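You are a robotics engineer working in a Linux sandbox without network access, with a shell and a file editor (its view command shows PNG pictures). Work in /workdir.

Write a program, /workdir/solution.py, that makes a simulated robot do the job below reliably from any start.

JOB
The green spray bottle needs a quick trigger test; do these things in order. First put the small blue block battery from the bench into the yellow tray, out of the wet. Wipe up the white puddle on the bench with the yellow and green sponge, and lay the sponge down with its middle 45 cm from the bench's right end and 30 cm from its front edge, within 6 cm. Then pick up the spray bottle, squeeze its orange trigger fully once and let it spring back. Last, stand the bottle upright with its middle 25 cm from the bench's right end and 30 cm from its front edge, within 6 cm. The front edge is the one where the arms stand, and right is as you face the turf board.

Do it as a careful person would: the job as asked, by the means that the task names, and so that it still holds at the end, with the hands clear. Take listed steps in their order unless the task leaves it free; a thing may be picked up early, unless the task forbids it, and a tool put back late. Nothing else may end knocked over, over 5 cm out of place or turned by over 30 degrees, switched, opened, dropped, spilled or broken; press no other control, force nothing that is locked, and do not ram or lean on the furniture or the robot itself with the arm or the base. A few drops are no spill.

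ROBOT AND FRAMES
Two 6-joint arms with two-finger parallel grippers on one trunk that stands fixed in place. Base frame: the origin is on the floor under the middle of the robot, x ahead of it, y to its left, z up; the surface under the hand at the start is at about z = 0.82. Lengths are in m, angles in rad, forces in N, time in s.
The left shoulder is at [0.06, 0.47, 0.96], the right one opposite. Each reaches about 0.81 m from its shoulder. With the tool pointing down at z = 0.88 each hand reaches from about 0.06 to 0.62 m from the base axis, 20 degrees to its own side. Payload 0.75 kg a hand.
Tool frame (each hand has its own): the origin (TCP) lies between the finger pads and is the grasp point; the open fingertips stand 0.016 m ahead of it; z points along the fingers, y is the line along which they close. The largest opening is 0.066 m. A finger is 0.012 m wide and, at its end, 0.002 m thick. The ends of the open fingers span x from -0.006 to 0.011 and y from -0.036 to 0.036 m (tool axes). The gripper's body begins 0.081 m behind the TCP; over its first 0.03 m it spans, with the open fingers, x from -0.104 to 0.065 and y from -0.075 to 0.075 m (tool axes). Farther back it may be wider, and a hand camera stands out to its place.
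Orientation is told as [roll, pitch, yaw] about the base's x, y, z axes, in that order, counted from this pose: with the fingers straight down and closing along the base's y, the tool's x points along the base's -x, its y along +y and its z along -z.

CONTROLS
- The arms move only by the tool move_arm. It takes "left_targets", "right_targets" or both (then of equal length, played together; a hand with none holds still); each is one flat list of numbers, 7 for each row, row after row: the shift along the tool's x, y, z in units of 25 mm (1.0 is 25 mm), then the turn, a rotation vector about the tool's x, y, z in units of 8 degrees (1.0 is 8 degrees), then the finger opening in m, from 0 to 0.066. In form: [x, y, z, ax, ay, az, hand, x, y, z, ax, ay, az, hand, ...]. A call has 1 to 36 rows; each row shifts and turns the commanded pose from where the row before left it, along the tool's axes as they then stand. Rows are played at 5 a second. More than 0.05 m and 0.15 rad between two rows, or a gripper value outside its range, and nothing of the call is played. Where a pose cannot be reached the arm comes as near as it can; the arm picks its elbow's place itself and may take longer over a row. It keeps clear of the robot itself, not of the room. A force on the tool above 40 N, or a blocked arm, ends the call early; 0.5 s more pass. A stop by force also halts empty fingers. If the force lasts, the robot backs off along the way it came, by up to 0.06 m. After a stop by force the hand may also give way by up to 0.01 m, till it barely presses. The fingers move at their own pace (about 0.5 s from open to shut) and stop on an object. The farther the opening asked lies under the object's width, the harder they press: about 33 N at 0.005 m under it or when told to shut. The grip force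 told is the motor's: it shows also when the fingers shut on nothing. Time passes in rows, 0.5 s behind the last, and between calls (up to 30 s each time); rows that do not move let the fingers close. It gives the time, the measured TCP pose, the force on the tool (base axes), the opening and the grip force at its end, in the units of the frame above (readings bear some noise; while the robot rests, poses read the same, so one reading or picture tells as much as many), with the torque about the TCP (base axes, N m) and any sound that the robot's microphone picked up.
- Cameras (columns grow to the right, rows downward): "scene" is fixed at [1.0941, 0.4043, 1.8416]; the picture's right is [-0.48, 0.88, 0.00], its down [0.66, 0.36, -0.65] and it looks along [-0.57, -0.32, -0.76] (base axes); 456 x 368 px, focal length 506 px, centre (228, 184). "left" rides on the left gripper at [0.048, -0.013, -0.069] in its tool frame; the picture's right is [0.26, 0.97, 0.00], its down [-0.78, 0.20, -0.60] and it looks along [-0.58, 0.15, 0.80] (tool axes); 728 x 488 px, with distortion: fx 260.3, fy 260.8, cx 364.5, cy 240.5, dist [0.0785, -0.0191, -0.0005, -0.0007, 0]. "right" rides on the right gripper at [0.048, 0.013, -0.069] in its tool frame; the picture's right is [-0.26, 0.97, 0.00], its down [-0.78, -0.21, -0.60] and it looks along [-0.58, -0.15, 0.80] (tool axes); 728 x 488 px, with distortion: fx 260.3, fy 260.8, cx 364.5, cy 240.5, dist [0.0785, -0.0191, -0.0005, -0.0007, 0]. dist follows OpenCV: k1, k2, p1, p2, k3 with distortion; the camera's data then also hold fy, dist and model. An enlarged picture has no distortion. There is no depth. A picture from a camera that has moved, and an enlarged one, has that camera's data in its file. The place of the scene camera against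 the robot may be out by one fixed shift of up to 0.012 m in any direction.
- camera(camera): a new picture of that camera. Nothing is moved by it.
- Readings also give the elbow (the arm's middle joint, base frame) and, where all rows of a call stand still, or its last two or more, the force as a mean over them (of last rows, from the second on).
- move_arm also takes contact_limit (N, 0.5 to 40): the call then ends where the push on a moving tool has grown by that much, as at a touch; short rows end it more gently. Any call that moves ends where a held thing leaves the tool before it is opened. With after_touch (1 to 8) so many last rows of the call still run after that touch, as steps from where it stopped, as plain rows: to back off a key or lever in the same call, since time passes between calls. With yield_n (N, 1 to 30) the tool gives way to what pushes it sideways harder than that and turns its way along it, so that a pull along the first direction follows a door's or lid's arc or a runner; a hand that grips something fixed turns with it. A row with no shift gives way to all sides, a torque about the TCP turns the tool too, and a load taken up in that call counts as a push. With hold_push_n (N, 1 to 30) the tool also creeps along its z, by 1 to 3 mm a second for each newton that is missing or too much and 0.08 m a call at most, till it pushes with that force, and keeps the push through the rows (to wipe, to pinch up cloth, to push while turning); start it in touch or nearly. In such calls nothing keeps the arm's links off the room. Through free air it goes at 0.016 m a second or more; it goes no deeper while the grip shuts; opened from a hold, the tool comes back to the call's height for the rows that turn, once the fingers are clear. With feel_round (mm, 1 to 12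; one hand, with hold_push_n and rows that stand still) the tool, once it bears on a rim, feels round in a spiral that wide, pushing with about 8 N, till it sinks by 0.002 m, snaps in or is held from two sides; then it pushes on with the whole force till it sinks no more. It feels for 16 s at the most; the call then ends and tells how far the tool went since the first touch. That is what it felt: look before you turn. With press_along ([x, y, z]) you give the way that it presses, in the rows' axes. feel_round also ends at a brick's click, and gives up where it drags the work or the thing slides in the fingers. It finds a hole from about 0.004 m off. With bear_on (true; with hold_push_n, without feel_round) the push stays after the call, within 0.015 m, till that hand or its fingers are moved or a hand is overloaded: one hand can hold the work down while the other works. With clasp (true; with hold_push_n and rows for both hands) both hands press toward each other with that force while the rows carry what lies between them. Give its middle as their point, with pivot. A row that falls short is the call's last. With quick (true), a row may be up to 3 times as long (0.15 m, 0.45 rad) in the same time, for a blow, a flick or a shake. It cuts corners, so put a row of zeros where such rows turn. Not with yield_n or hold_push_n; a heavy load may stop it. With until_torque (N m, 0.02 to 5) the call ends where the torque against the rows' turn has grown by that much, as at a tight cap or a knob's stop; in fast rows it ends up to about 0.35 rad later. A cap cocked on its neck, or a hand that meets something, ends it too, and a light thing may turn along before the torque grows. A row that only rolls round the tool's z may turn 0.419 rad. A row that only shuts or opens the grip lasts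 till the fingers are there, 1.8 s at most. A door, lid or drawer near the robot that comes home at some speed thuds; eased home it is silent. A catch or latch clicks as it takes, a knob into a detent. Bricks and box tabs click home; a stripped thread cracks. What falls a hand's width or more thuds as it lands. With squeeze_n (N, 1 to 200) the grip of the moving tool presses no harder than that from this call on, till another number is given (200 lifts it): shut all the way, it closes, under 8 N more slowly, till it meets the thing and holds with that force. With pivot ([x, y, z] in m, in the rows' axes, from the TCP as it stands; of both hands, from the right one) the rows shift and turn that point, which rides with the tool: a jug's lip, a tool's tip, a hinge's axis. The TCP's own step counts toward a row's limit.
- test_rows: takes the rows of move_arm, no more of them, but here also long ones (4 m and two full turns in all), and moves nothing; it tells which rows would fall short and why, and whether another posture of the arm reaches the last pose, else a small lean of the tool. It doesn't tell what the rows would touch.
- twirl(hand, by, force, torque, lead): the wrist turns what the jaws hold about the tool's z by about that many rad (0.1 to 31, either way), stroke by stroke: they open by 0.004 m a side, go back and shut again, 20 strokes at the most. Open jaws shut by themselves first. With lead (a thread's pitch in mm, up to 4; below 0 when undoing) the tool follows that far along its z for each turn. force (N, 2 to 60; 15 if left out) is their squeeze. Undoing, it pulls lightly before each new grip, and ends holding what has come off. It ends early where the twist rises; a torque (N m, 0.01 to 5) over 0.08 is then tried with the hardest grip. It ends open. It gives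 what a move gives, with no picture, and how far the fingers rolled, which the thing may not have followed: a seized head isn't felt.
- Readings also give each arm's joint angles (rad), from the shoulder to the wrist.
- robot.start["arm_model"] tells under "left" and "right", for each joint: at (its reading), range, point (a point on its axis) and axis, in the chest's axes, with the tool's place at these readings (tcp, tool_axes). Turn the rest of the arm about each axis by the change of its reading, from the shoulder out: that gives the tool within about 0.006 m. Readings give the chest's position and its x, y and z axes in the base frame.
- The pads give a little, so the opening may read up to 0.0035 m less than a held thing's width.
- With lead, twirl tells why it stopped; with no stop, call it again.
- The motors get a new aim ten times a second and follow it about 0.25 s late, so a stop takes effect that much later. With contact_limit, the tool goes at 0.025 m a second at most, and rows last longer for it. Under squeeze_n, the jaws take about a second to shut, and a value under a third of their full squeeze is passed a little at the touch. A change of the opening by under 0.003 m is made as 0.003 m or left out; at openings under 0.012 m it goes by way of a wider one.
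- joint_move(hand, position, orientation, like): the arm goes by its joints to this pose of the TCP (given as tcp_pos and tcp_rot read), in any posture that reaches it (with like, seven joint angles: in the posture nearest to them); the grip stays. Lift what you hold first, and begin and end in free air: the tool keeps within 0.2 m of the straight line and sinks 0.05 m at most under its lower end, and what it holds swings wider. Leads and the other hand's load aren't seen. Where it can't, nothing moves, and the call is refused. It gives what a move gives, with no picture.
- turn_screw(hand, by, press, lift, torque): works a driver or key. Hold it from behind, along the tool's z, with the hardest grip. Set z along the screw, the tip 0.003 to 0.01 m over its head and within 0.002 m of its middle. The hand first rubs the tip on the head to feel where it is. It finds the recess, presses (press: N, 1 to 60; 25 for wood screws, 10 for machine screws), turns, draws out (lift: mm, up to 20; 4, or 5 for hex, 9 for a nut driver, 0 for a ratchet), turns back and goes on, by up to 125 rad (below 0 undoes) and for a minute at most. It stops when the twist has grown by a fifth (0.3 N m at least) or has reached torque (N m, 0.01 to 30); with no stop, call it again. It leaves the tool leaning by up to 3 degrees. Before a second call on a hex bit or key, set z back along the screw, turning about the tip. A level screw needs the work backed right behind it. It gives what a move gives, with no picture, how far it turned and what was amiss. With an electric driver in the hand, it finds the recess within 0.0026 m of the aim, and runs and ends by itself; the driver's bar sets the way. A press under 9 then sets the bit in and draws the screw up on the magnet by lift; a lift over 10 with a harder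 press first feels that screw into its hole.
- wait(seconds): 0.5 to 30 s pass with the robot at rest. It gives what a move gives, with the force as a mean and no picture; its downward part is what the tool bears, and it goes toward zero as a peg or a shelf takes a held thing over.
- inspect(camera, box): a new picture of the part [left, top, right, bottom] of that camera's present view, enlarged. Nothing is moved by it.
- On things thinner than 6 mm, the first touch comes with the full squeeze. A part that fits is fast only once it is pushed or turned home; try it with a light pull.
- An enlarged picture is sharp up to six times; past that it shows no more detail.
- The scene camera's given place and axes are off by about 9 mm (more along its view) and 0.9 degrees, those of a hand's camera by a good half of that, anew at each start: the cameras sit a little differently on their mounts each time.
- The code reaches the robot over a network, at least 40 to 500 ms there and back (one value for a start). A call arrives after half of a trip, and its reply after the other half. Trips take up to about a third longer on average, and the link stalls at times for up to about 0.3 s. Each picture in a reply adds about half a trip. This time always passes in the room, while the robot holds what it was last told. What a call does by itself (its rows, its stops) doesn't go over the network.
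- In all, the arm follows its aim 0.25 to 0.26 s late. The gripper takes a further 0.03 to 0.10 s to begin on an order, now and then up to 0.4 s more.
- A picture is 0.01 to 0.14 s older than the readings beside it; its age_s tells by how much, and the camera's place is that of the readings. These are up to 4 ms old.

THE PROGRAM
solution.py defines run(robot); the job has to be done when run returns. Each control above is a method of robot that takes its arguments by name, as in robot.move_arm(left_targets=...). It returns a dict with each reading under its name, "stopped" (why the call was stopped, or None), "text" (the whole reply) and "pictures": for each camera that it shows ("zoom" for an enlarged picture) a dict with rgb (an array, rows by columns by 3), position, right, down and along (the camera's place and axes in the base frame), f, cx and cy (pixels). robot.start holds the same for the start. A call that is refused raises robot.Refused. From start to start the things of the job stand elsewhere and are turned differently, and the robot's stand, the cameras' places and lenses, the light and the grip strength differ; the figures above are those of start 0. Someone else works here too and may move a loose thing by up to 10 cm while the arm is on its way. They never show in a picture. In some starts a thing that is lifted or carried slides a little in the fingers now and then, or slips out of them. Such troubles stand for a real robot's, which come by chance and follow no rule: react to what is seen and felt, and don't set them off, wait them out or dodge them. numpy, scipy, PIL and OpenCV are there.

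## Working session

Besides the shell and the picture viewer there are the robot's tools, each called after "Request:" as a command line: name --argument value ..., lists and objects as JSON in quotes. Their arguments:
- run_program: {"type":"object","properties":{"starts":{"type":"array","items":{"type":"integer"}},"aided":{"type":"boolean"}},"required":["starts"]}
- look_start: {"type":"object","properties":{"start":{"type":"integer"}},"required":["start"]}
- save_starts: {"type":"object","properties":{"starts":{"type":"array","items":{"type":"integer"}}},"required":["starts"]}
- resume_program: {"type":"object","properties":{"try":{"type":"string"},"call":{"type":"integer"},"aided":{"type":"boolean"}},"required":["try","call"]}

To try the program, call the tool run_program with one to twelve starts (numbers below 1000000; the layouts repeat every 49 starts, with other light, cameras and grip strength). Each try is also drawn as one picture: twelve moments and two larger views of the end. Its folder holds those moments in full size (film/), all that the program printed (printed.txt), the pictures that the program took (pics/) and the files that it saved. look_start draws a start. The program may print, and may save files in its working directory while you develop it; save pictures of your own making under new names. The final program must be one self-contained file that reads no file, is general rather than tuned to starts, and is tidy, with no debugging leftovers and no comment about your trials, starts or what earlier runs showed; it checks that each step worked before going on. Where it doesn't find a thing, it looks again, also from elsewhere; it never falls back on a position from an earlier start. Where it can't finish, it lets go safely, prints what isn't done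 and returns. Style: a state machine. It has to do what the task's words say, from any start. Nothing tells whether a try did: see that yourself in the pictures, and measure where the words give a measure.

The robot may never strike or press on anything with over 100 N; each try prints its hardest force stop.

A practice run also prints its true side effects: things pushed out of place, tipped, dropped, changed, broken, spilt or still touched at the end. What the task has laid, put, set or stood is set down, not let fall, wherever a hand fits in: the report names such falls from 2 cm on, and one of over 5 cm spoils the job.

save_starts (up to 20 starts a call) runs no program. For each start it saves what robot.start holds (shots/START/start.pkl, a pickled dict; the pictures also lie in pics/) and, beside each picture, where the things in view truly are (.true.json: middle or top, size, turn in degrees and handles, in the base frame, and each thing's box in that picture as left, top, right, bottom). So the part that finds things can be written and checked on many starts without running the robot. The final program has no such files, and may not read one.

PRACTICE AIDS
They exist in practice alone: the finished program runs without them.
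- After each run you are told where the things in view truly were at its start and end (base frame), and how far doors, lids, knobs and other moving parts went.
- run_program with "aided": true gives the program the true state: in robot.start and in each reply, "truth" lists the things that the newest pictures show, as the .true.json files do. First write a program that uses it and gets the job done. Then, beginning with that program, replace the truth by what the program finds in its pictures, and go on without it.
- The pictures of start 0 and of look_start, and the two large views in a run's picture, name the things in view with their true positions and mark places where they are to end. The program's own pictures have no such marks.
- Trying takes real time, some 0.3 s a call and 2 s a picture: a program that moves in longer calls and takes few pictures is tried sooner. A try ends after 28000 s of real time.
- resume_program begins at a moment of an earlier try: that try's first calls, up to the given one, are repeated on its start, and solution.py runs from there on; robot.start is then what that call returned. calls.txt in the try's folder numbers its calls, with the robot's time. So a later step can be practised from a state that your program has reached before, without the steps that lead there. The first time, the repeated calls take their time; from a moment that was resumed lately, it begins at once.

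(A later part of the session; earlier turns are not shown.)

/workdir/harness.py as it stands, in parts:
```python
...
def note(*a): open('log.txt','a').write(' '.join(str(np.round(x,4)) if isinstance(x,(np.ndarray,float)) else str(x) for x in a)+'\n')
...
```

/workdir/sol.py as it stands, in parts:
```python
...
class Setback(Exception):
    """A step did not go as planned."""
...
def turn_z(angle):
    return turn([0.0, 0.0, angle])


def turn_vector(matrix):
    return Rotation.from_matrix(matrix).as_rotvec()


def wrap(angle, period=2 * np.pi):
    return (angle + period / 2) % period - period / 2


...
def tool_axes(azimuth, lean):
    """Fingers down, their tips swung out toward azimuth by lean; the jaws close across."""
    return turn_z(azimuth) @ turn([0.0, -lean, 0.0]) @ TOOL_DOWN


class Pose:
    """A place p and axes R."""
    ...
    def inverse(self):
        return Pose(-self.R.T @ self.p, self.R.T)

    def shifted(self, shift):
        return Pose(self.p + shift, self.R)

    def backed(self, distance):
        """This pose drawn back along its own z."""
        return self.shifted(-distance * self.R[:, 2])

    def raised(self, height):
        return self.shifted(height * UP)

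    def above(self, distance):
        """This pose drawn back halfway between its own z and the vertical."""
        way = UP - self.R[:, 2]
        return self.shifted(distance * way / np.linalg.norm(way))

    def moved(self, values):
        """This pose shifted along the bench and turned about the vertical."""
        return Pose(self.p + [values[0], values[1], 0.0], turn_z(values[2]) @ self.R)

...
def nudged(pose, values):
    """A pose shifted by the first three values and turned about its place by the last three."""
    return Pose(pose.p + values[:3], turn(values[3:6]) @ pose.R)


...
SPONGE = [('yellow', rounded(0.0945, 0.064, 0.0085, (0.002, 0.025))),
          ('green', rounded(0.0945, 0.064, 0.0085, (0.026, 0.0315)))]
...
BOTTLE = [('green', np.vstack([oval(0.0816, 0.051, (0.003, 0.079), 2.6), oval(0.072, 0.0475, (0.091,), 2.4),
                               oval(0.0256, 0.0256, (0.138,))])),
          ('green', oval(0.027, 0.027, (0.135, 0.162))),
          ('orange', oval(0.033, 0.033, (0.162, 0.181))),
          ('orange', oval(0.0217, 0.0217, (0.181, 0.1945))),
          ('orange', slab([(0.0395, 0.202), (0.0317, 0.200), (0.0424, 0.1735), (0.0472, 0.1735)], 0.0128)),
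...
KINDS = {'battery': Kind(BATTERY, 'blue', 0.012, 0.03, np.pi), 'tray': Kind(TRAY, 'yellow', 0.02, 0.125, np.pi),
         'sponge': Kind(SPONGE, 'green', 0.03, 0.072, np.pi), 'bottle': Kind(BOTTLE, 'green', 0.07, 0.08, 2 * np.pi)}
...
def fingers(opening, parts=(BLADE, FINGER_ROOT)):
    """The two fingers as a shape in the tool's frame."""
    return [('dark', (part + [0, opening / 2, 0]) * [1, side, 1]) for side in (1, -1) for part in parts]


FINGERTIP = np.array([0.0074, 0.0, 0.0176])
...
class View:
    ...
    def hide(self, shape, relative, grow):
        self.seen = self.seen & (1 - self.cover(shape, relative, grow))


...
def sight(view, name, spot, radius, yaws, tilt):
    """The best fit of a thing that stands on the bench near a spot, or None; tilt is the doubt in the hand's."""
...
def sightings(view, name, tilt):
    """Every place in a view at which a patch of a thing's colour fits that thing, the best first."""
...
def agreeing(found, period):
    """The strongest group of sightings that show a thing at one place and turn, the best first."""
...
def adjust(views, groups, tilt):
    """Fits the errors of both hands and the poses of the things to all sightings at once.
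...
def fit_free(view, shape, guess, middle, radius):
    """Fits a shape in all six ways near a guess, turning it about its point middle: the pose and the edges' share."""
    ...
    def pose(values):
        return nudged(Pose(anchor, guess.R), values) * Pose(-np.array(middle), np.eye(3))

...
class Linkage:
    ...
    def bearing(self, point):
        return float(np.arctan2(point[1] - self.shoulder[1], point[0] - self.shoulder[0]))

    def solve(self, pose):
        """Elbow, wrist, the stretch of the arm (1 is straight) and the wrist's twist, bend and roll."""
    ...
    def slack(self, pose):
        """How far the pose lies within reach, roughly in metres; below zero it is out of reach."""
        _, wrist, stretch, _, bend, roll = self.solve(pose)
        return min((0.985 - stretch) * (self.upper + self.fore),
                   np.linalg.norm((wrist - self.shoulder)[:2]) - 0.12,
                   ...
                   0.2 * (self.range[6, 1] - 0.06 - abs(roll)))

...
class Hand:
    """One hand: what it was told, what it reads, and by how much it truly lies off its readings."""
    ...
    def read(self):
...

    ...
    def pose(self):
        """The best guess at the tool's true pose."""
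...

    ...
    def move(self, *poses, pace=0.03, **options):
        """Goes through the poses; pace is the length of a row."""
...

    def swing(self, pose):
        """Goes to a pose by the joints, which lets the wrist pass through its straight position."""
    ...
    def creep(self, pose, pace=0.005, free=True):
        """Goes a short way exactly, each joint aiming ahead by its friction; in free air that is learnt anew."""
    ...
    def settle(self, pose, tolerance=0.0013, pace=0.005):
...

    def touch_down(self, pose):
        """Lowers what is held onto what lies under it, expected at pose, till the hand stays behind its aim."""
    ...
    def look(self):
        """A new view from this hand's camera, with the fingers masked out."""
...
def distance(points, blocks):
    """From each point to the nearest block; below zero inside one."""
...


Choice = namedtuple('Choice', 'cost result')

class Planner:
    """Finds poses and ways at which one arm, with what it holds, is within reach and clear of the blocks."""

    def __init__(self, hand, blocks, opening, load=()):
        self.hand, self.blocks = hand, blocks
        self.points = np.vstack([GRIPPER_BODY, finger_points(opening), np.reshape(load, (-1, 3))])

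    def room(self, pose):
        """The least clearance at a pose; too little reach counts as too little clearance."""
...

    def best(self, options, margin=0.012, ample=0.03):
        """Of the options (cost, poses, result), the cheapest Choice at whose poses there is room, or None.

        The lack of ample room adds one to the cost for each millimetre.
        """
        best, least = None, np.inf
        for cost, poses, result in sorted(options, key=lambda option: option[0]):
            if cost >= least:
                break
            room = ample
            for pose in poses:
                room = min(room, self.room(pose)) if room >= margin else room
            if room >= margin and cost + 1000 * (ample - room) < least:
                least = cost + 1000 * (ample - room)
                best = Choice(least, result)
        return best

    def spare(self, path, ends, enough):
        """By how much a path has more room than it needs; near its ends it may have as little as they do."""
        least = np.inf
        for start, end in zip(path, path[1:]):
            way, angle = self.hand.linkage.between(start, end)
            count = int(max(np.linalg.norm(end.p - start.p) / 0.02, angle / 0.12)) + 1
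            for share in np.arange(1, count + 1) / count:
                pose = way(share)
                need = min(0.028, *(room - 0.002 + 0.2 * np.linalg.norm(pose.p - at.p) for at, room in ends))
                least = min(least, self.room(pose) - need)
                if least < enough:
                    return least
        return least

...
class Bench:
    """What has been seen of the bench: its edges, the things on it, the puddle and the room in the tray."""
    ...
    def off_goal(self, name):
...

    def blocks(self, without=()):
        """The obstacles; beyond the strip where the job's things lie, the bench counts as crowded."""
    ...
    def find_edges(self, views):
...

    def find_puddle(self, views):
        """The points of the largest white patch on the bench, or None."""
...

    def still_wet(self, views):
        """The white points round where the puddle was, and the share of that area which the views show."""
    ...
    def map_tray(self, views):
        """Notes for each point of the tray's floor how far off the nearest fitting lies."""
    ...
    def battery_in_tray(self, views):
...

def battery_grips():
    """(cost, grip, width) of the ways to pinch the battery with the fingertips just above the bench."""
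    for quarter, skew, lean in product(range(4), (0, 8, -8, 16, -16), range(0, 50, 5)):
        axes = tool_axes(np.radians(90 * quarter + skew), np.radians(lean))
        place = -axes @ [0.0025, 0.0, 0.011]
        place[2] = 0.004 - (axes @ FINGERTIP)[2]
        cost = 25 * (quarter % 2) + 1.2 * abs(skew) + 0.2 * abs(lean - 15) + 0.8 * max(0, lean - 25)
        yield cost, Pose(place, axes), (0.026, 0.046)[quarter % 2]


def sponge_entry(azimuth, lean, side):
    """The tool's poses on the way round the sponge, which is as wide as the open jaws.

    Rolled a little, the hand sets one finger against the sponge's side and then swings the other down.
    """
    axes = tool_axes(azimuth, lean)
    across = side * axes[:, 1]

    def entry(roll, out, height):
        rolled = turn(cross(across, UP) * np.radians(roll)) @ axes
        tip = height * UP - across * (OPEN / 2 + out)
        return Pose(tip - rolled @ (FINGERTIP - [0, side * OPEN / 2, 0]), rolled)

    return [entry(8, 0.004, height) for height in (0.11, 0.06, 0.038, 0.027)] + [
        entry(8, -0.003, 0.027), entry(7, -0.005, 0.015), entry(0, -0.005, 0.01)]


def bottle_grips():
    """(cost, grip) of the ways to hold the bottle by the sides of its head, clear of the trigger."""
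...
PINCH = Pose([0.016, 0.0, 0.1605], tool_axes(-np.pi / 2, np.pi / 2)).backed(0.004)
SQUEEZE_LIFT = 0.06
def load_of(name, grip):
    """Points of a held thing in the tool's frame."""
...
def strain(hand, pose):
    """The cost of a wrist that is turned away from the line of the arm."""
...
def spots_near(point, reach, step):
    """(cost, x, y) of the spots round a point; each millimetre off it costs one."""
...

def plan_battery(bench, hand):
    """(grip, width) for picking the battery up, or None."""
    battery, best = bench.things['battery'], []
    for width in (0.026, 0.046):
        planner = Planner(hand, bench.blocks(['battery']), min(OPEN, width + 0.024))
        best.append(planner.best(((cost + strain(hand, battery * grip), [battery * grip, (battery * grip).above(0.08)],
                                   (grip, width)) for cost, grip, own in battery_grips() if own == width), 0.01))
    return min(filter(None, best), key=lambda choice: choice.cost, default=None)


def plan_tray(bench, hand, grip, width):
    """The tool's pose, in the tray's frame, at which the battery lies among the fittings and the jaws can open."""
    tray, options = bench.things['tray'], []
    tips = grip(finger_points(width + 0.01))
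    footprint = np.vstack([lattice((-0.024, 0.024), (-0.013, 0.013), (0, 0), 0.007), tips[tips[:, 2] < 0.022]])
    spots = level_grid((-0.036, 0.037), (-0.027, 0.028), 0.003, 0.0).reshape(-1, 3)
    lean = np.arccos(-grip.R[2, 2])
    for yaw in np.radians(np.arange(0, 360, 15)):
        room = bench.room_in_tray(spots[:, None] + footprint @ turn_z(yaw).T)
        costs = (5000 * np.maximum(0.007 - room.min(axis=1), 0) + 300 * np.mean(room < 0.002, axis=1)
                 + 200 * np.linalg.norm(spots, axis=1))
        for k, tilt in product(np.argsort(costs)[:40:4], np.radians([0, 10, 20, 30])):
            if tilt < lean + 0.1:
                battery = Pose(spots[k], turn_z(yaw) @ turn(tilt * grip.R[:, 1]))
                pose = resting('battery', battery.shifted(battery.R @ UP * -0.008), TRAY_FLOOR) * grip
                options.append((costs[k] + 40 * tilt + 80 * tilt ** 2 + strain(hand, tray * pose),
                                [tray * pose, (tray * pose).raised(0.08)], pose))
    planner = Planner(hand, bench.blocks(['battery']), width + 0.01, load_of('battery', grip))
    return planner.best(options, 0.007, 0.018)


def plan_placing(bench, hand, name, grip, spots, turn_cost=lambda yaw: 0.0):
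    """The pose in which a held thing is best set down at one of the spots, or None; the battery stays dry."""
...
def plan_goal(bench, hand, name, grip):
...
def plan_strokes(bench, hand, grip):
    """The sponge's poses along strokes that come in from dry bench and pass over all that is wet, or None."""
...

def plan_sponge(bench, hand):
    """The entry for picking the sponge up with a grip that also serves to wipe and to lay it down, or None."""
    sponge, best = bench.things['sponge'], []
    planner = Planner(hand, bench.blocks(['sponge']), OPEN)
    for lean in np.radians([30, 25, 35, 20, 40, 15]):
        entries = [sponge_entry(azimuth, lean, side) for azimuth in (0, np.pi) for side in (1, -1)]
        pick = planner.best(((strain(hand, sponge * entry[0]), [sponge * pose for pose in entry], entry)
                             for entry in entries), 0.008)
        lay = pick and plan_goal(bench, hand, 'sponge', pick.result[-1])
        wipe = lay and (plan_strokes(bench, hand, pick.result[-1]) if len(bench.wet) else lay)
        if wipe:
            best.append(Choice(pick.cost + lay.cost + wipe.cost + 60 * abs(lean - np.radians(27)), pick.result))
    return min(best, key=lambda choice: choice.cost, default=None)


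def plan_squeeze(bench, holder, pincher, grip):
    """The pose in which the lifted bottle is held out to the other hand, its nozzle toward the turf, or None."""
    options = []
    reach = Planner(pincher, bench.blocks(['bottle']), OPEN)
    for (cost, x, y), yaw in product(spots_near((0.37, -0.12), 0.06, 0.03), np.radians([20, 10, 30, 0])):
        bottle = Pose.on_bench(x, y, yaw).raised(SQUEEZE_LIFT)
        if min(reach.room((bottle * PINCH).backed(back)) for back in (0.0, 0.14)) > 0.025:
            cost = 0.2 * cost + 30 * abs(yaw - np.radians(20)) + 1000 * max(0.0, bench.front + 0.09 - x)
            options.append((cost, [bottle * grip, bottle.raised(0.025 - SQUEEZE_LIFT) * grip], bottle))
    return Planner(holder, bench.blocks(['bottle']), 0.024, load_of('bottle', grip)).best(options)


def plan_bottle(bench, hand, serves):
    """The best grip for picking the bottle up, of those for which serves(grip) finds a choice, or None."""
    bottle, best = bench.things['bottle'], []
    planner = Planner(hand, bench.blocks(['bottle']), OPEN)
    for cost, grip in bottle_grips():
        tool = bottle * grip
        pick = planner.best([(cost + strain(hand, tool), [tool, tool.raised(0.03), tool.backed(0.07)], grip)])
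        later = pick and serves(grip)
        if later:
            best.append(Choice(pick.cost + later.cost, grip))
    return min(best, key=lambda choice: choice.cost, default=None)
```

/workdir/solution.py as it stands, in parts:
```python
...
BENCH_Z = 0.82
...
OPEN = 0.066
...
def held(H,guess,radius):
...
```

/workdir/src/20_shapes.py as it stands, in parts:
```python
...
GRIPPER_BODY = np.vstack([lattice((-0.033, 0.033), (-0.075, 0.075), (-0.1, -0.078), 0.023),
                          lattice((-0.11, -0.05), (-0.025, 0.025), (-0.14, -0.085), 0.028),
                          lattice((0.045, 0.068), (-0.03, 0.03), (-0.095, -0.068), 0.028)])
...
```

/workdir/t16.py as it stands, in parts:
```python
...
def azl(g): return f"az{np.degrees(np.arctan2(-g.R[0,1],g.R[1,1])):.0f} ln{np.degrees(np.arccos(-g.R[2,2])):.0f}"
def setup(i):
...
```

```bash
cd /workdir && cat > t17.py <<'EOF'
from t16 import *
def why(pl,pose):
    lk=pl.hand.linkage; elbow,wrist,st,tw,bend,roll=lk.solve(pose)
    arm=np.vstack([np.linspace(pose([0,0,-.13]),pose([0,0,-lk.hand]),3),np.linspace(wrist,elbow,7)]); pts=pose(pl.points)
    ga=np.array([distance(arm,[b]).min()-.045 for b in pl.blocks]); gp=np.array([distance(pts,[b]).min() for b in pl.blocks])
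    return f'slack {lk.slack(pose):.3f} st {st:.2f} bend {bend:.2f} roll {roll:.2f} arm {ga.min():.3f}#{ga.argmin()} pts {gp.min():.3f}#{gp.argmin()} low {pts[:len(GRIPPER_BODY),2].min()-BENCH_Z:.3f}'
if __name__=='__main__':
  for i in (1,13,14,27,35,37,47):
    b,L,R=setup(i); print(i,{k:np.round([*p.p[:2],np.degrees(p.yaw)],2).tolist() for k,p in b.things.items()})
    for H in (L,R):
        res=[]
        for c,g,w in battery_grips():
            pl=Planner(H,b.blocks(['battery']),min(OPEN,w+.024)); T=b.things['battery']*g
            res.append((min(pl.room(T),pl.room(T.above(.08))),azl(g),pl,T))
        res.sort(key=lambda r:-r[0])
        for r in res[:2]: print('   ',H.side,round(r[0],3),r[1],why(r[2],r[3]),'|',why(r[2],r[3].above(.08)))
  print(L.linkage.upper,L.linkage.fore,L.linkage.hand,L.linkage.shoulder)
EOF
python3 t17.py
```

```text
1 {'battery': [0.57, 0.2, 97.0], 'tray': [0.52, 0.31, 174.0], 'sponge': [0.28, 0.14, -161.16], 'bottle': [0.46, -0.25, -137.0]}
    left 0.007 az-74 ln45 slack 0.099 st 0.82 bend 0.88 roll -1.73 arm 0.073#4 pts 0.007#4 low 0.022 | slack 0.102 st 0.82 bend 1.00 roll -1.62 arm 0.138#4 pts 0.048#4 low 0.096
    left 0.006 az-74 ln40 slack 0.092 st 0.83 bend 0.88 roll -1.59 arm 0.075#4 pts 0.006#4 low 0.031 | slack 0.093 st 0.83 bend 1.02 roll -1.50 arm 0.142#4 pts 0.048#4 low 0.106
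    right -0.346 az-16 ln45 slack -0.119 st 1.18 bend 0.97 roll -0.74 arm 0.040#1 pts 0.002#1 low 0.022 | slack -0.101 st 1.15 bend 1.08 roll -0.71 arm 0.059#1 pts 0.014#1 low 0.096
    right -0.352 az-74 ln45 slack -0.121 st 1.19 bend 0.99 roll 0.77 arm 0.073#4 pts 0.007#4 low 0.022 | slack -0.103 st 1.16 bend 1.09 roll 0.74 arm 0.138#4 pts 0.048#4 low 0.096
13 {'battery': [0.6, -0.06, 142.0], 'tray': [0.51, 0.23, 178.0], 'sponge': [0.29, 0.12, 92.54], 'bottle': [0.38, -0.22, 132.0]}
    left -0.028 az172 ln45 slack -0.013 st 1.01 bend 0.82 roll 0.04 arm 0.078#1 pts 0.027#1 low 0.022 | slack 0.010 st 0.97 bend 0.70 roll 0.04 arm 0.109#1 pts 0.051#1 low 0.096
    left -0.031 az180 ln45 slack -0.014 st 1.01 bend 0.83 roll -0.20 arm 0.080#8 pts 0.032#1 low 0.022 | slack 0.008 st 0.97 bend 0.72 roll -0.23 arm 0.120#1 pts 0.056#1 low 0.096
    right -0.019 az-74 ln45 slack 0.044 st 0.91 bend 0.68 roll -1.17 arm -0.019#16 pts -0.000#1 low 0.022 | slack 0.059 st 0.89 bend 0.76 roll -1.12 arm 0.018#15 pts 0.019#1 low 0.096
    right -0.023 az-74 ln40 slack 0.032 st 0.93 bend 0.77 roll -1.00 arm -0.023#15 pts -0.003#1 low 0.031 | slack 0.044 st 0.91 bend 0.86 roll -0.96 arm 0.021#15 pts 0.016#1 low 0.106
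14 {'battery': [0.66, -0.1, -2.0], 'tray': [0.54, 0.26, 38.0], 'sponge': [0.32, 0.13, -91.27], 'bottle': [0.3, -0.25, 177.0]}
    left -0.285 az-16 ln45 slack -0.099 st 1.15 bend 0.95 roll -0.68 arm 0.077#8 pts 0.039#1 low 0.022 | slack -0.080 st 1.12 bend 1.06 roll -0.65 arm 0.117#8 pts 0.068#1 low 0.096
    left -0.314 az-74 ln45 slack -0.109 st 1.16 bend 1.01 roll 0.83 arm 0.034#1 pts -0.009#1 low 0.022 | slack -0.092 st 1.14 bend 1.12 roll 0.79 arm 0.056#1 pts 0.010#1 low 0.096
    right -0.005 az74 ln45 slack -0.001 st 0.99 bend 0.99 roll -1.12 arm 0.040#1 pts -0.005#1 low 0.022 | slack 0.011 st 0.97 bend 1.04 roll -1.13 arm 0.063#15 pts 0.015#1 low 0.096
    right -0.019 az16 ln45 slack 0.032 st 0.93 bend 0.55 roll 0.75 arm -0.019#15 pts 0.041#1 low 0.022 | slack 0.052 st 0.90 bend 0.61 roll 0.73 arm 0.019#15 pts 0.070#1 low 0.096
27 {'battery': [0.63, 0.05, 115.0], 'tray': [0.54, 0.22, -95.0], 'sponge': [0.28, 0.21, -113.11], 'bottle': [0.38, -0.23, 151.0]}
    left 0.008 az-172 ln40 slack 0.012 st 0.96 bend 0.75 roll 0.64 arm 0.041#3 pts 0.008#4 low 0.031 | slack 0.027 st 0.94 bend 0.81 roll 0.64 arm 0.088#1 pts 0.035#1 low 0.106
    left 0.005 az-164 ln35 slack 0.004 st 0.98 bend 0.86 roll 0.34 arm 0.053#3 pts 0.005#3 low 0.039 | slack 0.016 st 0.96 bend 0.91 roll 0.34 arm 0.096#1 pts 0.039#1 low 0.116
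    right -0.055 az-74 ln45 slack -0.022 st 1.02 bend 0.82 roll 0.04 arm -0.028#9 pts 0.026#1 low 0.022 | slack 0.001 st 0.98 bend 0.77 roll 0.04 arm -0.029#15 pts 0.049#1 low 0.096
    right -0.062 az-82 ln45 slack -0.025 st 1.03 bend 0.84 roll 0.27 arm -0.026#9 pts 0.029#1 low 0.022 | slack -0.002 st 0.99 bend 0.82 roll 0.29 arm -0.031#17 pts 0.055#1 low 0.096
35 {'battery': [0.62, -0.12, -29.0], 'tray': [0.63, 0.27, 143.0], 'sponge': [0.35, 0.07, 132.49], 'bottle': [0.46, -0.21, 81.0]}
    left -0.208 az-16 ln45 slack -0.073 st 1.11 bend 0.82 roll -0.04 arm 0.083#8 pts 0.042#1 low 0.022 | slack -0.050 st 1.07 bend 0.94 roll -0.04 arm 0.089#17 pts 0.051#17 low 0.096
    left -0.215 az-8 ln45 slack -0.076 st 1.11 bend 0.84 roll -0.27 arm 0.075#9 pts 0.043#9 low 0.022 | slack -0.053 st 1.07 bend 0.95 roll -0.26 arm 0.072#17 pts 0.042#17 low 0.096
    right 0.006 az8 ln45 slack 0.013 st 0.96 bend 1.09 roll 1.42 arm 0.006#15 pts 0.018#9 low 0.022 | slack 0.018 st 0.96 bend 1.19 roll 1.38 arm 0.028#17 pts 0.017#14 low 0.096
    right 0.003 az106 ln45 slack 0.030 st 0.94 bend 0.93 roll -1.38 arm 0.015#16 pts 0.003#1 low 0.022 | slack 0.038 st 0.92 bend 1.03 roll -1.33 arm 0.046#15 pts 0.019#1 low 0.096
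37 {'battery': [0.66, -0.1, 0.0], 'tray': [0.48, 0.21, -168.0], 'sponge': [0.28, 0.06, -164.41], 'bottle': [0.27, -0.29, 31.0]}
    left -0.31 az-16 ln45 slack -0.107 st 1.16 bend 0.97 roll -0.73 arm 0.085#3 pts 0.040#1 low 0.022 | slack -0.088 st 1.13 bend 1.07 roll -0.69 arm 0.130#8 pts 0.069#1 low 0.096
    left -0.323 az-74 ln45 slack -0.112 st 1.17 bend 0.99 roll 0.79 arm 0.037#1 pts -0.007#1 low 0.022 | slack -0.094 st 1.14 bend 1.10 roll 0.75 arm 0.060#1 pts 0.012#1 low 0.096
    right -0.014 az74 ln45 slack -0.009 st 1.00 bend 1.12 roll -1.06 arm 0.025#9 pts -0.007#1 low 0.022 | slack 0.002 st 0.98 bend 1.12 roll -1.12 arm 0.046#15 pts 0.012#1 low 0.096
    right -0.023 az16 ln45 slack 0.032 st 0.93 bend 0.53 roll 0.66 arm -0.023#15 pts 0.040#1 low 0.022 | slack 0.052 st 0.90 bend 0.59 roll 0.65 arm 0.025#15 pts 0.069#1 low 0.096
47 {'battery': [0.65, 0.1, 124.0], 'tray': [0.57, 0.23, -90.0], 'sponge': [0.4, 0.28, -169.07], 'bottle': [0.51, -0.22, 111.0]}
    left 0.008 az-164 ln30 slack -0.000 st 0.99 bend 0.97 roll 0.19 arm 0.051#3 pts 0.008#3 low 0.048 | slack 0.008 st 0.97 bend 1.04 roll 0.19 arm 0.101#1 pts 0.042#1 low 0.125
    left 0.006 az180 ln40 slack 0.019 st 0.95 bend 0.75 roll 0.76 arm 0.038#3 pts 0.006#3 low 0.031 | slack 0.033 st 0.93 bend 0.82 roll 0.75 arm 0.090#1 pts 0.036#1 low 0.106
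    right -0.208 az-82 ln45 slack -0.073 st 1.11 bend 0.82 roll 0.06 arm 0.047#9 pts 0.023#3 low 0.022 | slack -0.050 st 1.07 bend 0.94 roll 0.05 arm 0.039#17 pts 0.048#1 low 0.096
    right -0.21 az-74 ln45 slack -0.074 st 1.11 bend 0.83 roll -0.18 arm 0.032#9 pts 0.021#1 low 0.022 | slack -0.051 st 1.07 bend 0.94 roll -0.16 arm 0.019#17 pts 0.041#1 low 0.096
0.3058538539891233 0.30003484797603097 0.19971234313381833 [0.06   0.4701 0.9599]
```

```bash
cd /workdir && python3 - <<'EOF'
s=open('src/50_plan.py').read()
a=s.index('    def best(self'); b=s.index('    def spare(')
s=s[:a]+'''    def best(self, options, margin=0.012, ample=0.03, then=None):
        """Of the options (cost, poses, result), the cheapest Choice at whose poses there is room, or None.

        Each millimetre short of ample room adds one to the cost. With then, which plans the step
        that follows from a result, that step has to be possible too, and its cost is added.
        """
        choices = []
        for cost, poses, result in sorted(options, key=lambda option: option[0]):
            if not then and any(choice.cost <= cost for choice in choices):
                break
            room = ample
            for pose in poses:
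                room = min(room, self.room(pose)) if room >= margin else room
            if room >= margin:
                choices.append(Choice(cost + 1000 * (ample - room), result))
        if then:
            firsts, choices = sorted(choices, key=lambda choice: choice.cost), []
            for first in firsts:
                if len(choices) > 9 or any(choice.cost <= first.cost for choice in choices):
                    break
                later = then(first.result)
                choices += [Choice(first.cost + later.cost, first.result)] if later else []
        return cheapest(choices)

'''+s[b:]
s=s.replace('''class Planner:''','''def cheapest(choices):
    return min(filter(None, choices), key=lambda choice: choice.cost, default=None)


def both(first, second):
    """The cost of two steps together, if both are possible."""
    return first and second and Choice(first.cost + second.cost, first.result)


class Planner:''')
open('src/50_plan.py','w').write(s)

s=open('src/57_grasps.py').read()
a=s.index('def battery_grips'); b=s.index('def sponge_entry')
s=s[:a]+'''def battery_grips(azimuths):
    """(cost, grip) of the ways to pinch the battery with the fingertips just above the bench."""
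    for azimuth, skew, lean in product(azimuths, (0, 8, -8, 16, -16), range(0, 50, 5)):
        axes = tool_axes(np.radians(azimuth + skew), np.radians(lean))
        place = -axes @ [0.0025, 0.0, 0.011]
        place[2] = 0.004 - (axes @ FINGERTIP)[2]
        yield 1.2 * abs(skew) + 0.2 * abs(lean - 15) + 0.8 * max(0, lean - 25), Pose(place, axes)


def battery_width(grip):
    return 0.026 if abs(grip.R[1, 1]) > 0.7 else 0.046


'''+s[b:]
a=s.index('def plan_battery'); b=s.index('    tray, options = bench')
s=s[:a]+'''def plan_battery(bench, hand, then):
    """The grip for picking the battery up that also serves the step which then(grip) plans, or None."""
    battery, choices = bench.things['battery'], []
    for extra, azimuths, opening in ((0, (0, 180), 0.05), (25, (90, -90), OPEN)):
        options = [(extra + cost + strain(hand, battery * grip), [battery * grip, (battery * grip).above(0.08)], grip)
                   for cost, grip in battery_grips(azimuths)]
        choices.append(Planner(hand, bench.blocks(['battery']), opening).best(options, 0.004, then=then))
    return cheapest(choices)


def plan_tray(bench, hand, grip):
    """The tool's pose, in the tray's frame, at which the battery lies among the fittings and the jaws can open."""
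'''+s[b:]
s=s.replace("    tray, options = bench.things['tray'], []\n","    tray, width, options = bench.things['tray'], battery_width(grip), []\n")
a=s.index('def plan_sponge'); b=s.index('def plan_squeeze')
s=s[:a]+'''def plan_sponge(bench, hand, then):
    """The entry for picking the sponge up that also serves the steps which then(grip) plans, or None."""
    sponge, options = bench.things['sponge'], []
    for azimuth, lean, side in product((0, np.pi), np.radians(np.arange(15, 45, 5)), (1, -1)):
        entry = sponge_entry(azimuth, lean, side)
        poses = [sponge * pose for pose in entry]
        options.append((60 * abs(lean - np.radians(28)) + strain(hand, poses[0]), poses, entry))
    return Planner(hand, bench.blocks(['sponge']), OPEN).best(options, 0.006, then=lambda entry: then(entry[-1]))


'''+s[b:]
a=s.index('def plan_bottle')
s=s[:a]+'''def plan_bottle(bench, hand, then):
    """The grip for picking the bottle up that also serves the steps which then(grip) plans, or None."""
    options = []
    for cost, grip in bottle_grips():
        tool = bench.things['bottle'] * grip
        options.append((cost + strain(hand, tool), [tool, tool.raised(0.03), tool.backed(0.07)], grip))
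    return Planner(hand, bench.blocks(['bottle']), OPEN).best(options, then=then)


def plan_aside(bench, hand, grip):
    """Where the bottle is out of the way, turned so that it can be taken from behind."""
    spot = (bench.front + 0.17, bench.right + 0.11)
    ahead = hand.linkage.bearing(spot)
    return plan_placing(bench, hand, 'bottle', grip, [(0.3 * cost, x, y) for cost, x, y in spots_near(spot, 0.05, 0.025)],
                        lambda yaw: 25 * abs(wrap(yaw - ahead)))


def plan_relay(bench, giver, taker, name, grip):
    """Where one hand can lay a thing so that it lies nearer to the other."""
    spots = product(bench.front + np.arange(0.1, 0.33, 0.03), np.arange(-0.09, 0.16, 0.03))
    facing = taker.linkage.bearing((0.45, 0.0))
    return plan_placing(bench, giver, name, grip,
                        [(500 * max(0.0, np.hypot(*(spot - taker.linkage.shoulder[:2])) - 0.58), *spot) for spot in spots],
                        lambda yaw: 15 * abs(wrap(yaw - facing, np.pi)))


def plan_lookout(bench, hand, point, distance):
    """A pose from which a hand's camera sees a point on the bench clear of the fingers, or None."""
    options = []
    for lean, swerve, scale in product((0, 12, 24, 36), (0, 25, -25, 50, -50), (1.0, 0.9, 1.15, 0.75, 1.3)):
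        axes = tool_axes(hand.linkage.bearing(point) + np.radians(swerve), np.radians(lean))
        camera = np.array([point[0], point[1], BENCH_Z]) - scale * distance * axes @ [-0.2, 0.0, 0.98]
        pose = Pose(camera - axes @ hand.mount.p, axes)
        options.append((0.5 * lean + 0.1 * abs(swerve) + 60 * abs(scale - 1), [pose], pose))
    return Planner(hand, bench.blocks(), OPEN).best(options, 0.025, 0.04)
'''
open('src/57_grasps.py','w').write(s)
EOF
cat > src/60_job.py <<'EOF'


# ---------------------------------------------------------------- the job

STEPS = ('put the battery into the tray', 'wipe up the puddle', 'lay the sponge in its place',
         'squeeze the trigger', 'stand the bottle in its place')
STOW, WIPE, LAY, SQUEEZE, STAND = STEPS
MIDDLES = {'battery': (0.0, 0.0, 0.008), 'sponge': (0.0, 0.0, 0.016), 'bottle': (0.0, 0.0, 0.2)}
MOST_VISITS = 8

Held = namedtuple('Held', 'hand name grip')


def chosen(choice, what):
    if choice is None:
        raise Setback(f'no way was found to {what}')
    return choice.result


class Job:
    """A state machine: each state is a method that does one step, checks it and returns the next state."""

    def __init__(self, robot):
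        self.robot, self.bench = robot, Bench()
        self.left, self.right = Hand(robot, 'left'), Hand(robot, 'right')
        self.done = set()
        self.held = None

    def run(self):
        visits, state = Counter(), self.survey
        while state:
            visits[state] += 1
            if state not in (self.choose, self.recover, self.finish) and visits[state] > MOST_VISITS:
                state = self.finish
            try:
                state = state()
            except (Setback, self.robot.Refused) as setback:
                print(f'{state.__name__}: {setback}')
                state = self.recover
        for step in STEPS:
            if step not in self.done:
                print('not done:', step)

    # ------------------------------------------------------------ moving and looking

    def holds(self, hand):
        return self.held is not None and self.held.hand is hand

    def go(self, hand, pose, pace=0.03):
        """Takes a hand, with what it holds, round the obstacles to a pose."""
        load, without = (), []
        if self.holds(hand):
            load, without, pace = load_of(self.held.name, self.held.grip), [self.held.name], min(pace, 0.018)
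        Planner(hand, self.bench.blocks(without), hand.width, load).go(pose, pace)

    def park(self, hand):
        """Takes an empty hand to its own side, high above the bench."""
        shoulder = hand.linkage.shoulder
        pose = Pose([0.27, 0.85 * shoulder[1], 1.12], tool_axes(-0.7 * shoulder[1], 0.2))
        if hand.linkage.solve(hand.read)[4] < 0:
            hand.swing(pose)
        elif np.linalg.norm(hand.pose.p - pose.p) > 0.05:
            self.go(hand, pose)

    def other(self, hand):
        return self.right if hand is self.left else self.left

    def view(self, hand):
        """A hand's view without what it holds."""
        view = hand.look()
        if self.holds(hand):
            view.hide(KINDS[self.held.name].shape, (self.held.grip * hand.mount).inverse(), 8)
        return view

    def look_at(self, hand, point, distance):
        self.go(hand, chosen(plan_lookout(self.bench, hand, point, distance), 'look at the bench there'))
        return self.view(hand)

    def locate(self, hand, name, view=None):
        """Measures a thing and the hand's error anew; tells whether the thing is about where it was taken to be."""
        view, known, period = view or self.view(hand), self.bench.things[name], KINDS[name].period
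        found = [sight(view, name, known.p, 0.03, known.yaw + np.radians([-12, 0, 12]), 0.03)]
        found = list(filter(None, found + sightings(view, name, 0.03)))
        if not found:
            raise Setback(f'the {name} is not in sight')
        best = max(found, key=lambda sighting: sighting.score)
        hand.error += best.correction
        view.tool = nudged(view.tool, best.correction)
        turned = wrap(best.pose.yaw - known.yaw, period)
        self.bench.things[name] = Pose(best.pose.p, turn_z(known.yaw + turned))
        note('locate', name, best.pose.p[:2], 'moved', 1000*(best.pose.p - known.p)[:2], np.degrees(turned), 'score', best.score, 'err', 1000*hand.error[:3], np.degrees(hand.error[3:]))
        return np.linalg.norm(best.pose.p - known.p) < 0.025 and abs(turned) < 0.25

    def approach(self, hand, name, stations):
        """Goes through poses given in a thing's frame and looks from each; tells whether the thing stayed put."""
        self.park(self.other(hand))
        self.go(hand, self.bench.things[name] * stations[0])
        for station in stations[1:]:
            if not self.locate(hand, name):
                break
            hand.creep(self.bench.things[name] * station, 0.01)
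        else:
            if self.locate(hand, name):
                return True
        hand.move(hand.pose.above(0.05), pace=0.015)
        return False

    def take(self, hand, name, opening, width):
        """Shuts the jaws on a thing and lifts it a little."""
        hand.grip(opening)
        if not hand.holding or abs(hand.width - width) > 0.008:
            raise Setback(f'the jaws missed the {name}')
        self.held = Held(hand, name, self.bench.things[name].inverse() * hand.pose)
        hand.creep(hand.pose.raised(0.025), 0.008)
        del self.bench.things[name]
        self.check_grip()

    def check_grip(self):
        """Sees how the thing now sits in the fingers."""
        hand, name, grip = self.held
        if not hand.holding:
            raise Setback(f'the {name} has left the fingers')
        pose, share = fit_free(hand.look(), KINDS[name].shape, hand.pose * grip.inverse(), MIDDLES[name], 0.015)
        seen = pose.inverse() * hand.pose
        note('in hand', name, share, 1000*(seen.inverse()(MIDDLES[name]) - grip.inverse()(MIDDLES[name])), np.degrees(turn_vector(grip.R.T @ seen.R)))
        if share > 0.7:
            self.held = Held(hand, name, seen)

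    def set_down(self, place):
        """Carries what is held to a place on the bench, sets it down there and lets go."""
        hand, name, _ = self.held
        self.go(hand, (place * self.held.grip).raised(0.025))
        self.check_grip()
        hand.touch_down(place * self.held.grip)
        self.bench.things[name] = place
        self.let_go(OPEN)
        self.locate(hand, name)

    def let_go(self, opening):
        hand, name, _ = self.held
        hand.grip(opening)
        self.held = None
        if name == 'bottle':
            hand.creep(hand.pose.backed(0.07), 0.012)
        else:
            hand.creep(hand.pose.raised(0.07), 0.01)

    # ------------------------------------------------------------ states

    def survey(self):
        """Looks the bench over with the free hands, and again from elsewhere for what has not been found."""
        bench = self.bench
        names = [name for name in KINDS if not (name == 'battery' and STOW in self.done)
                 and not (self.held and self.held.name == name)]
        views = {hand: [] for hand in (self.right, self.left) if not self.holds(hand)}
        found = {name: [] for name in names}
        for points in (((0.27, -0.3), (0.5, -0.12), (0.27, 0.16), (0.53, 0.22)), self.hints(found),
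                       ((0.35, -0.08), (0.5, -0.33), (0.6, 0.05), (0.4, 0.36))):
            for hand in views:
                for point in points:
                    lookout = (point[1] > 0) == (hand is self.left) and plan_lookout(bench, hand, point, 0.36)
                    if lookout:
                        self.park(self.other(hand)) if not self.holds(self.other(hand)) else None
                        self.go(hand, lookout.result)
                        views[hand].append(hand.look())
                        for name in names:
                            found[name] += sightings(views[hand][-1], name, 0.06)
            groups = {name: agreeing(found[name], KINDS[name].period) for name in names}
            errors, things = adjust(views, {name: group for name, group in groups.items() if group}, 0.06)
            for hand, error in errors.items():
                hand.error += error
            if 'tray' in things and 'tray' in bench.things:
                turned = things['tray'].yaw - bench.things['tray'].yaw
                things['tray'] = things['tray'].moved([0, 0, wrap(turned, np.pi) - turned])
            bench.things = things
            seen = sum(views.values(), [])
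            bench.find_edges(seen)
            if bench.right is not None and bench.wet is None:
                bench.wet = bench.find_puddle(seen)
            note('survey', {k: np.round([*p.p[:2], np.degrees(p.yaw)], 3).tolist() for k, p in things.items()}, {k: len(g) for k, g in groups.items()}, bench.front, bench.right, bench.wet is not None and (len(bench.wet), bench.wet.mean(0)), [(1000*h.error[:3]).round(1).tolist() + np.degrees(h.error[3:]).round(1).tolist() + [h.mount_found] for h in views])
            if len(things) == len(names) and bench.wet is not None:
                return self.choose
        raise Setback('not everything was found')

    def hints(self, found):
        return ()

    def choose(self):
        """Picks the next step from what is done and what is in hand."""
        name = self.held and self.held.name
        if name == 'battery':
            return self.stow_battery if self.holds(self.left) else self.hand_on
        if name == 'sponge':
            return self.lay_sponge if WIPE in self.done else self.wipe
        if name == 'bottle':
            if LAY not in self.done:
                return self.put_bottle_aside
            return self.stand_bottle if SQUEEZE in self.done else self.squeeze_trigger
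        for step, state in ((STOW, self.pick_battery), (LAY, self.pick_sponge), (STAND, self.pick_bottle)):
            if step not in self.done:
                return state
        return self.check_all

    def pick_battery(self):
        bench, left, right = self.bench, self.left, self.right
        if bench.tray_room is None:
            self.park(right)
            view = self.look_at(left, bench.things['tray'].p, 0.22)
            self.locate(left, 'tray', view)
            bench.map_tray([view])
        hand, choice = left, plan_battery(bench, left, lambda grip: plan_tray(bench, left, grip))
        if choice is None:
            hand, choice = right, plan_battery(bench, right, lambda grip: plan_relay(bench, right, left, 'battery', grip))
        if choice is None:
            return self.pick_bottle
        grip, width = choice.result, battery_width(choice.result)
        note('battery plan', hand.side, choice.cost, azl(grip))
        hand.opening = min(OPEN, width + 0.024)
        if not self.approach(hand, 'battery', [grip.above(0.09), grip.above(0.03)]):
            return self.pick_battery
        hand.settle(bench.things['battery'] * grip, 0.002)
        self.take(hand, 'battery', 0.0, width)
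        return self.choose

    def hand_on(self):
        """Lays what is held where the left hand can reach it well."""
        hand, name, grip = self.held
        self.set_down(chosen(plan_relay(self.bench, hand, self.left, name, grip), f'hand the {name} on'))
        return self.choose

    def stow_battery(self):
        bench, hand = self.bench, self.left
        choice = plan_tray(bench, hand, self.held.grip)
        if choice is None:
            return self.hand_on
        note('tray plan', choice.cost, choice.result.p, azl(choice.result))
        battery = choice.result * self.held.grip.inverse()
        if not self.approach(hand, 'tray', [choice.result.raised(0.08), choice.result.raised(0.045)]):
            return self.stow_battery
        self.check_grip()
        hand.touch_down(bench.things['tray'] * battery * self.held.grip)
        self.let_go(hand.width + 0.01)
        hand.opening = OPEN
        view = self.look_at(hand, bench.things['tray'].p, 0.22)
        self.locate(hand, 'tray', view)
        if not bench.battery_in_tray([view]):
            raise Setback('the battery is not in the tray')
        self.done.add(STOW)
        return self.choose

    def pick_sponge(self):
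        bench, hand = self.bench, self.left
        self.park(self.right)
        if WIPE not in self.done:
            self.measure_puddle(hand)

        def later(grip):
            lay = plan_goal(bench, hand, 'sponge', grip)
            return lay if WIPE in self.done else lay and both(lay, plan_strokes(bench, hand, grip))

        choice = plan_sponge(bench, hand, later)
        if choice is None:
            return self.pick_bottle
        entry = choice.result
        note('sponge plan', choice.cost, azl(entry[-1]))
        hand.opening = OPEN
        if not self.approach(hand, 'sponge', entry[:3]):
            return self.pick_sponge
        sponge = bench.things['sponge']
        hand.settle(sponge * entry[3])
        hand.settle(sponge * entry[4], 0.002)
        hand.creep(sponge * entry[5])
        pushed = sponge.shifted(sponge.R[:, 1] * entry[6].p[1])
        seen, share = fit_free(hand.look(), SPONGE, pushed, MIDDLES['sponge'], 0.01)
        note('sponge entry', share, 1000*pushed.inverse()(seen.p), np.degrees(turn_vector(pushed.R.T @ seen.R)))
        if share < 0.6 or abs(seen.R[2, 1]) > np.radians(5):
            raise Setback('a finger has come down on the sponge')
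        hand.creep(sponge * entry[6])
        bench.things['sponge'] = pushed
        self.take(hand, 'sponge', 0.044, 0.046)
        return self.choose

    def measure_puddle(self, hand):
        """Sees the puddle, and the bottle beside it, as the hand that is to wipe sees them."""
        bench = self.bench
        view = self.look_at(hand, bench.wet.mean(axis=0), 0.33)
        groups = {name: sightings(view, name, 0.03)[:1] for name in ('sponge', 'bottle', 'tray')}
        errors, things = adjust({hand: [view]}, {name: group for name, group in groups.items() if group}, 0.02)
        hand.error += errors[hand]
        bench.things.update(things)
        wet, _ = bench.still_wet([view])
        note('puddle', len(wet), wet.mean(axis=0), list(things))
        bench.wet = wet if len(wet) else bench.wet

    def wipe(self):
        bench, hand = self.bench, self.held.hand
        choice = plan_strokes(bench, hand, self.held.grip)
        strokes = chosen(choice, 'wipe the puddle')
        note('wipe plan', choice.cost, np.degrees(strokes[0].yaw), [p.p[:2].round(3).tolist() for p in strokes])
        self.go(hand, (strokes[0] * self.held.grip).raised(0.025))
        self.check_grip()
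        grip = self.held.grip
        hand.touch_down(strokes[0] * grip)
        pressed = hand.pose.p[2] - (strokes[0] * grip).p[2]
        note('pressed', pressed)
        for stroke in strokes[1:]:
            hand.creep((stroke * grip).raised(pressed), 0.008, free=False)
            note('stroke', 1000*(hand.pose.p - (stroke * grip).p))
        hand.creep(hand.pose.raised(0.025), 0.008)
        self.check_grip()
        self.go(hand, (chosen(plan_goal(bench, hand, 'sponge', grip), 'lay the sponge down') * grip).raised(0.025))
        bench.things['sponge'] = hand.pose * grip.inverse()
        wet, shown = bench.still_wet([self.look_at(self.other(hand), bench.wet.mean(axis=0), 0.36)])
        del bench.things['sponge']
        self.park(self.other(hand))
        note('still wet', len(wet), shown)
        if len(wet):
            bench.wet = wet
        else:
            self.done.add(WIPE)
        return self.choose

    def lay_sponge(self):
        hand, name, grip = self.held
        self.set_down(chosen(plan_goal(self.bench, hand, name, grip), 'lay the sponge down'))
        if self.bench.off_goal(name) < 0.045:
            self.done.add(LAY)
        return self.choose

    def pick_bottle(self):
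        """Takes the bottle by its head: for the test, to stand it, or to put it aside."""
        bench, hand = self.bench, self.right

        def later(grip):
            stand = plan_goal(bench, hand, 'bottle', grip)
            return stand if SQUEEZE in self.done else stand and both(stand, plan_squeeze(bench, hand, self.left, grip))

        choice = (LAY in self.done and plan_bottle(bench, hand, later)
                  or plan_bottle(bench, hand, lambda grip: plan_aside(bench, hand, grip)))
        grip = chosen(choice, 'take the bottle')
        note('bottle plan', choice.cost, azl(grip))
        hand.opening = OPEN
        if not self.approach(hand, 'bottle', [grip.backed(0.07), grip.backed(0.04)]):
            return self.pick_bottle
        hand.settle(bench.things['bottle'] * grip, 0.002)
        self.take(hand, 'bottle', 0.0, 0.0237)
        return self.choose

    def put_bottle_aside(self):
        hand, _, grip = self.held
        self.set_down(chosen(plan_aside(self.bench, hand, grip), 'put the bottle aside'))
        return self.choose

    def squeeze_trigger(self):
        """The right hand holds the bottle up, and the left pinches its trigger against its neck."""
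        holder, pincher = self.right, self.left
        choice = plan_squeeze(self.bench, holder, pincher, self.held.grip)
        if choice is None:
            return self.put_bottle_aside
        self.park(pincher)
        self.go(holder, choice.result.raised(0.025 - SQUEEZE_LIFT) * self.held.grip)
        holder.creep(choice.result * self.held.grip, 0.01)
        self.check_grip()
        bottle = holder.pose * self.held.grip.inverse()
        pincher.opening = OPEN
        pincher.swing((bottle * PINCH).backed(0.14))
        for back, radius in ((0.14, 0.05), (0.08, 0.015), (0.048, 0.01), (0.028, 0.01)):
            pincher.creep((bottle * PINCH).backed(back), 0.01)
            seen, share = fit_free(pincher.look(), BOTTLE, bottle, (0.0, 0.0, 0.17), radius)
            note('pinch look', share, 1000*(seen([0, 0, .17]) - bottle([0, 0, .17])), np.degrees(turn_vector(seen.R @ bottle.R.T)))
            if share < 0.5:
                raise Setback('the bottle is not seen where it is held')
            bottle = seen
        pincher.settle((bottle * PINCH).backed(0.028))
        pincher.creep(bottle * PINCH, 0.006)
        pincher.grip(0.0)
        if 'click' in pincher.reply['text'] or 0.04 < pincher.width < 0.053:
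            self.done.add(SQUEEZE)
        pincher.grip(OPEN)
        self.leave_trigger()
        return self.choose

    def leave_trigger(self):
        self.left.creep(self.left.pose.backed(0.05), 0.01)
        self.left.move(self.left.pose.backed(0.09))
        self.park(self.left)

    def stand_bottle(self):
        hand, name, grip = self.held
        hand.creep(hand.pose.raised(BENCH_Z + 0.025 - (hand.pose * grip.inverse()).p[2]), 0.01)
        self.set_down(chosen(plan_goal(self.bench, hand, name, grip), 'stand the bottle in its place'))
        if self.bench.off_goal(name) < 0.045:
            self.done.add(STAND)
        return self.choose

    def check_all(self):
        return self.finish

    def recover(self):
        return self.finish

    def finish(self):
        try:
            for hand in (self.left, self.right):
                if not self.holds(hand):
                    self.park(hand)
        except Setback as setback:
            print(setback)


def run(robot):
    Job(robot).run()
EOF
cat >> harness.py <<'EOF'
def azl(g): return f"az{np.degrees(np.arctan2(-g.R[0,1],g.R[1,1])):.0f} ln{np.degrees(np.arccos(-g.R[2,2])):.0f}"
EOF
sed -i "s/def note(\*a): open('log.txt','a').write(' '.join(str(np.round(x,4)) if isinstance(x,(np.ndarray,float)) else str(x) for x in a)+'\\\\n')/np.set_printoptions(suppress=True,linewidth=200)\ndef note(*a): open('log.txt','a').write(' '.join(str(np.round(x,3 if np.abs(x).max(initial=0)<1 else 1)) if isinstance(x,(np.ndarray,float)) else str(x) for x in a)+'\\\\n')/" harness.py
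cat > build.sh <<'EOF'
#!/bin/sh
cd /workdir; cat src/*.py > sol.py; cat sol.py harness.py > solution.py
EOF
./build.sh; head -8 harness.py; python3 -m pyflakes solution.py 2>/dev/null | head; python3 -c "import solution"
```

```text
# ======== development harness
import pickle as _pk, time as _tm
_LOG=[]
np.set_printoptions(suppress=True,linewidth=200)
def note(*a): open('log.txt','a').write(' '.join(str(np.round(x,3 if np.abs(x).max(initial=0)<1 else 1)) if isinstance(x,(np.ndarray,float)) else str(x) for x in a)+'\n')
class _Rec:
    def __init__(s,r): s._r=r; s.start=r.start; s.Refused=r.Refused; s._keep('start',{},r.start)
```

Request:
run_program --starts '[4]'

```text
start 4: the program ran to its end; ended at 255 s after 156 calls; force stops 0; side effects: none; picture: runs/015_start4/film.png
truly, at the start (base frame, m): block battery middle [0.509, 0.033, 0.828], turned 29.0 degrees; samples tray middle [0.566, 0.203, 0.84], turned -117.0 degrees; sponge middle [0.325, 0.137, 0.836]; bench top top [0.615, 0.32, 0.82], turned -90.0 degrees; small spray bottle trigger middle [0.322, -0.219, 1.0], turned to -0.0 degrees (shut 0.0, open 20.0); small spray bottle middle [0.291, -0.223, 0.932], turned -173.0 degrees; barbed tee middle [0.533, 0.189, 0.831], turned -117.0 degrees; barbed end stop middle [0.574, 0.155, 0.831], turned -127.0 degrees; barbed elbow middle [0.563, 0.247, 0.831], turned -117.0 degrees; pipe offcut middle [0.406, 0.4, 0.828], turned -90.0 degrees; barbed joiner middle [0.608, 0.215, 0.831], turned -109.0 degrees; catch cup middle [0.721, 0.09, 0.868], turned -90.0 degrees
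truly, at the end (base frame, m): block battery middle [0.568, 0.213, 0.831], turned 63.0 degrees; samples tray middle [0.569, 0.203, 0.84], turned -117.0 degrees; sponge middle [0.547, -0.002, 0.836]; small spray bottle trigger middle [0.577, -0.186, 1.0], turned to -0.0 degrees (shut 0.0, open 20.0); small spray bottle middle [0.551, -0.202, 0.932], turned -150.0 degrees; pipe offcut middle [0.406, 0.4, 0.828], turned -90.0 degrees; barbed elbow middle [0.564, 0.247, 0.831], turned -120.0 degrees; barbed tee middle [0.535, 0.188, 0.831], turned -114.0 degrees
truly, parts that move: small spray bottle trigger turns from 0 (shut) to 20 (open) degrees: -0 at the start, -0 to 20 on the way, -0 at the end; sprinkler riser with the brown nozzle slides from 0 (shut) to 80 (open) mm: -0 at the start, -0 to -0 on the way, -0 at the end; sprinkler riser with the green nozzle slides from 0 (shut) to 45 (open) mm: -0 at the start, -0 to -0 on the way, -0 at the end; drip line bleed lever turns from 0 (shut) to 90 (open) degrees: 0 at the start, 0 to 0 on the way, 0 at the end; blue tap lever turns from 0 (shut) to 90 (open) degrees: 0 at the start, 0 to 0 on the way, 0 at the end
```

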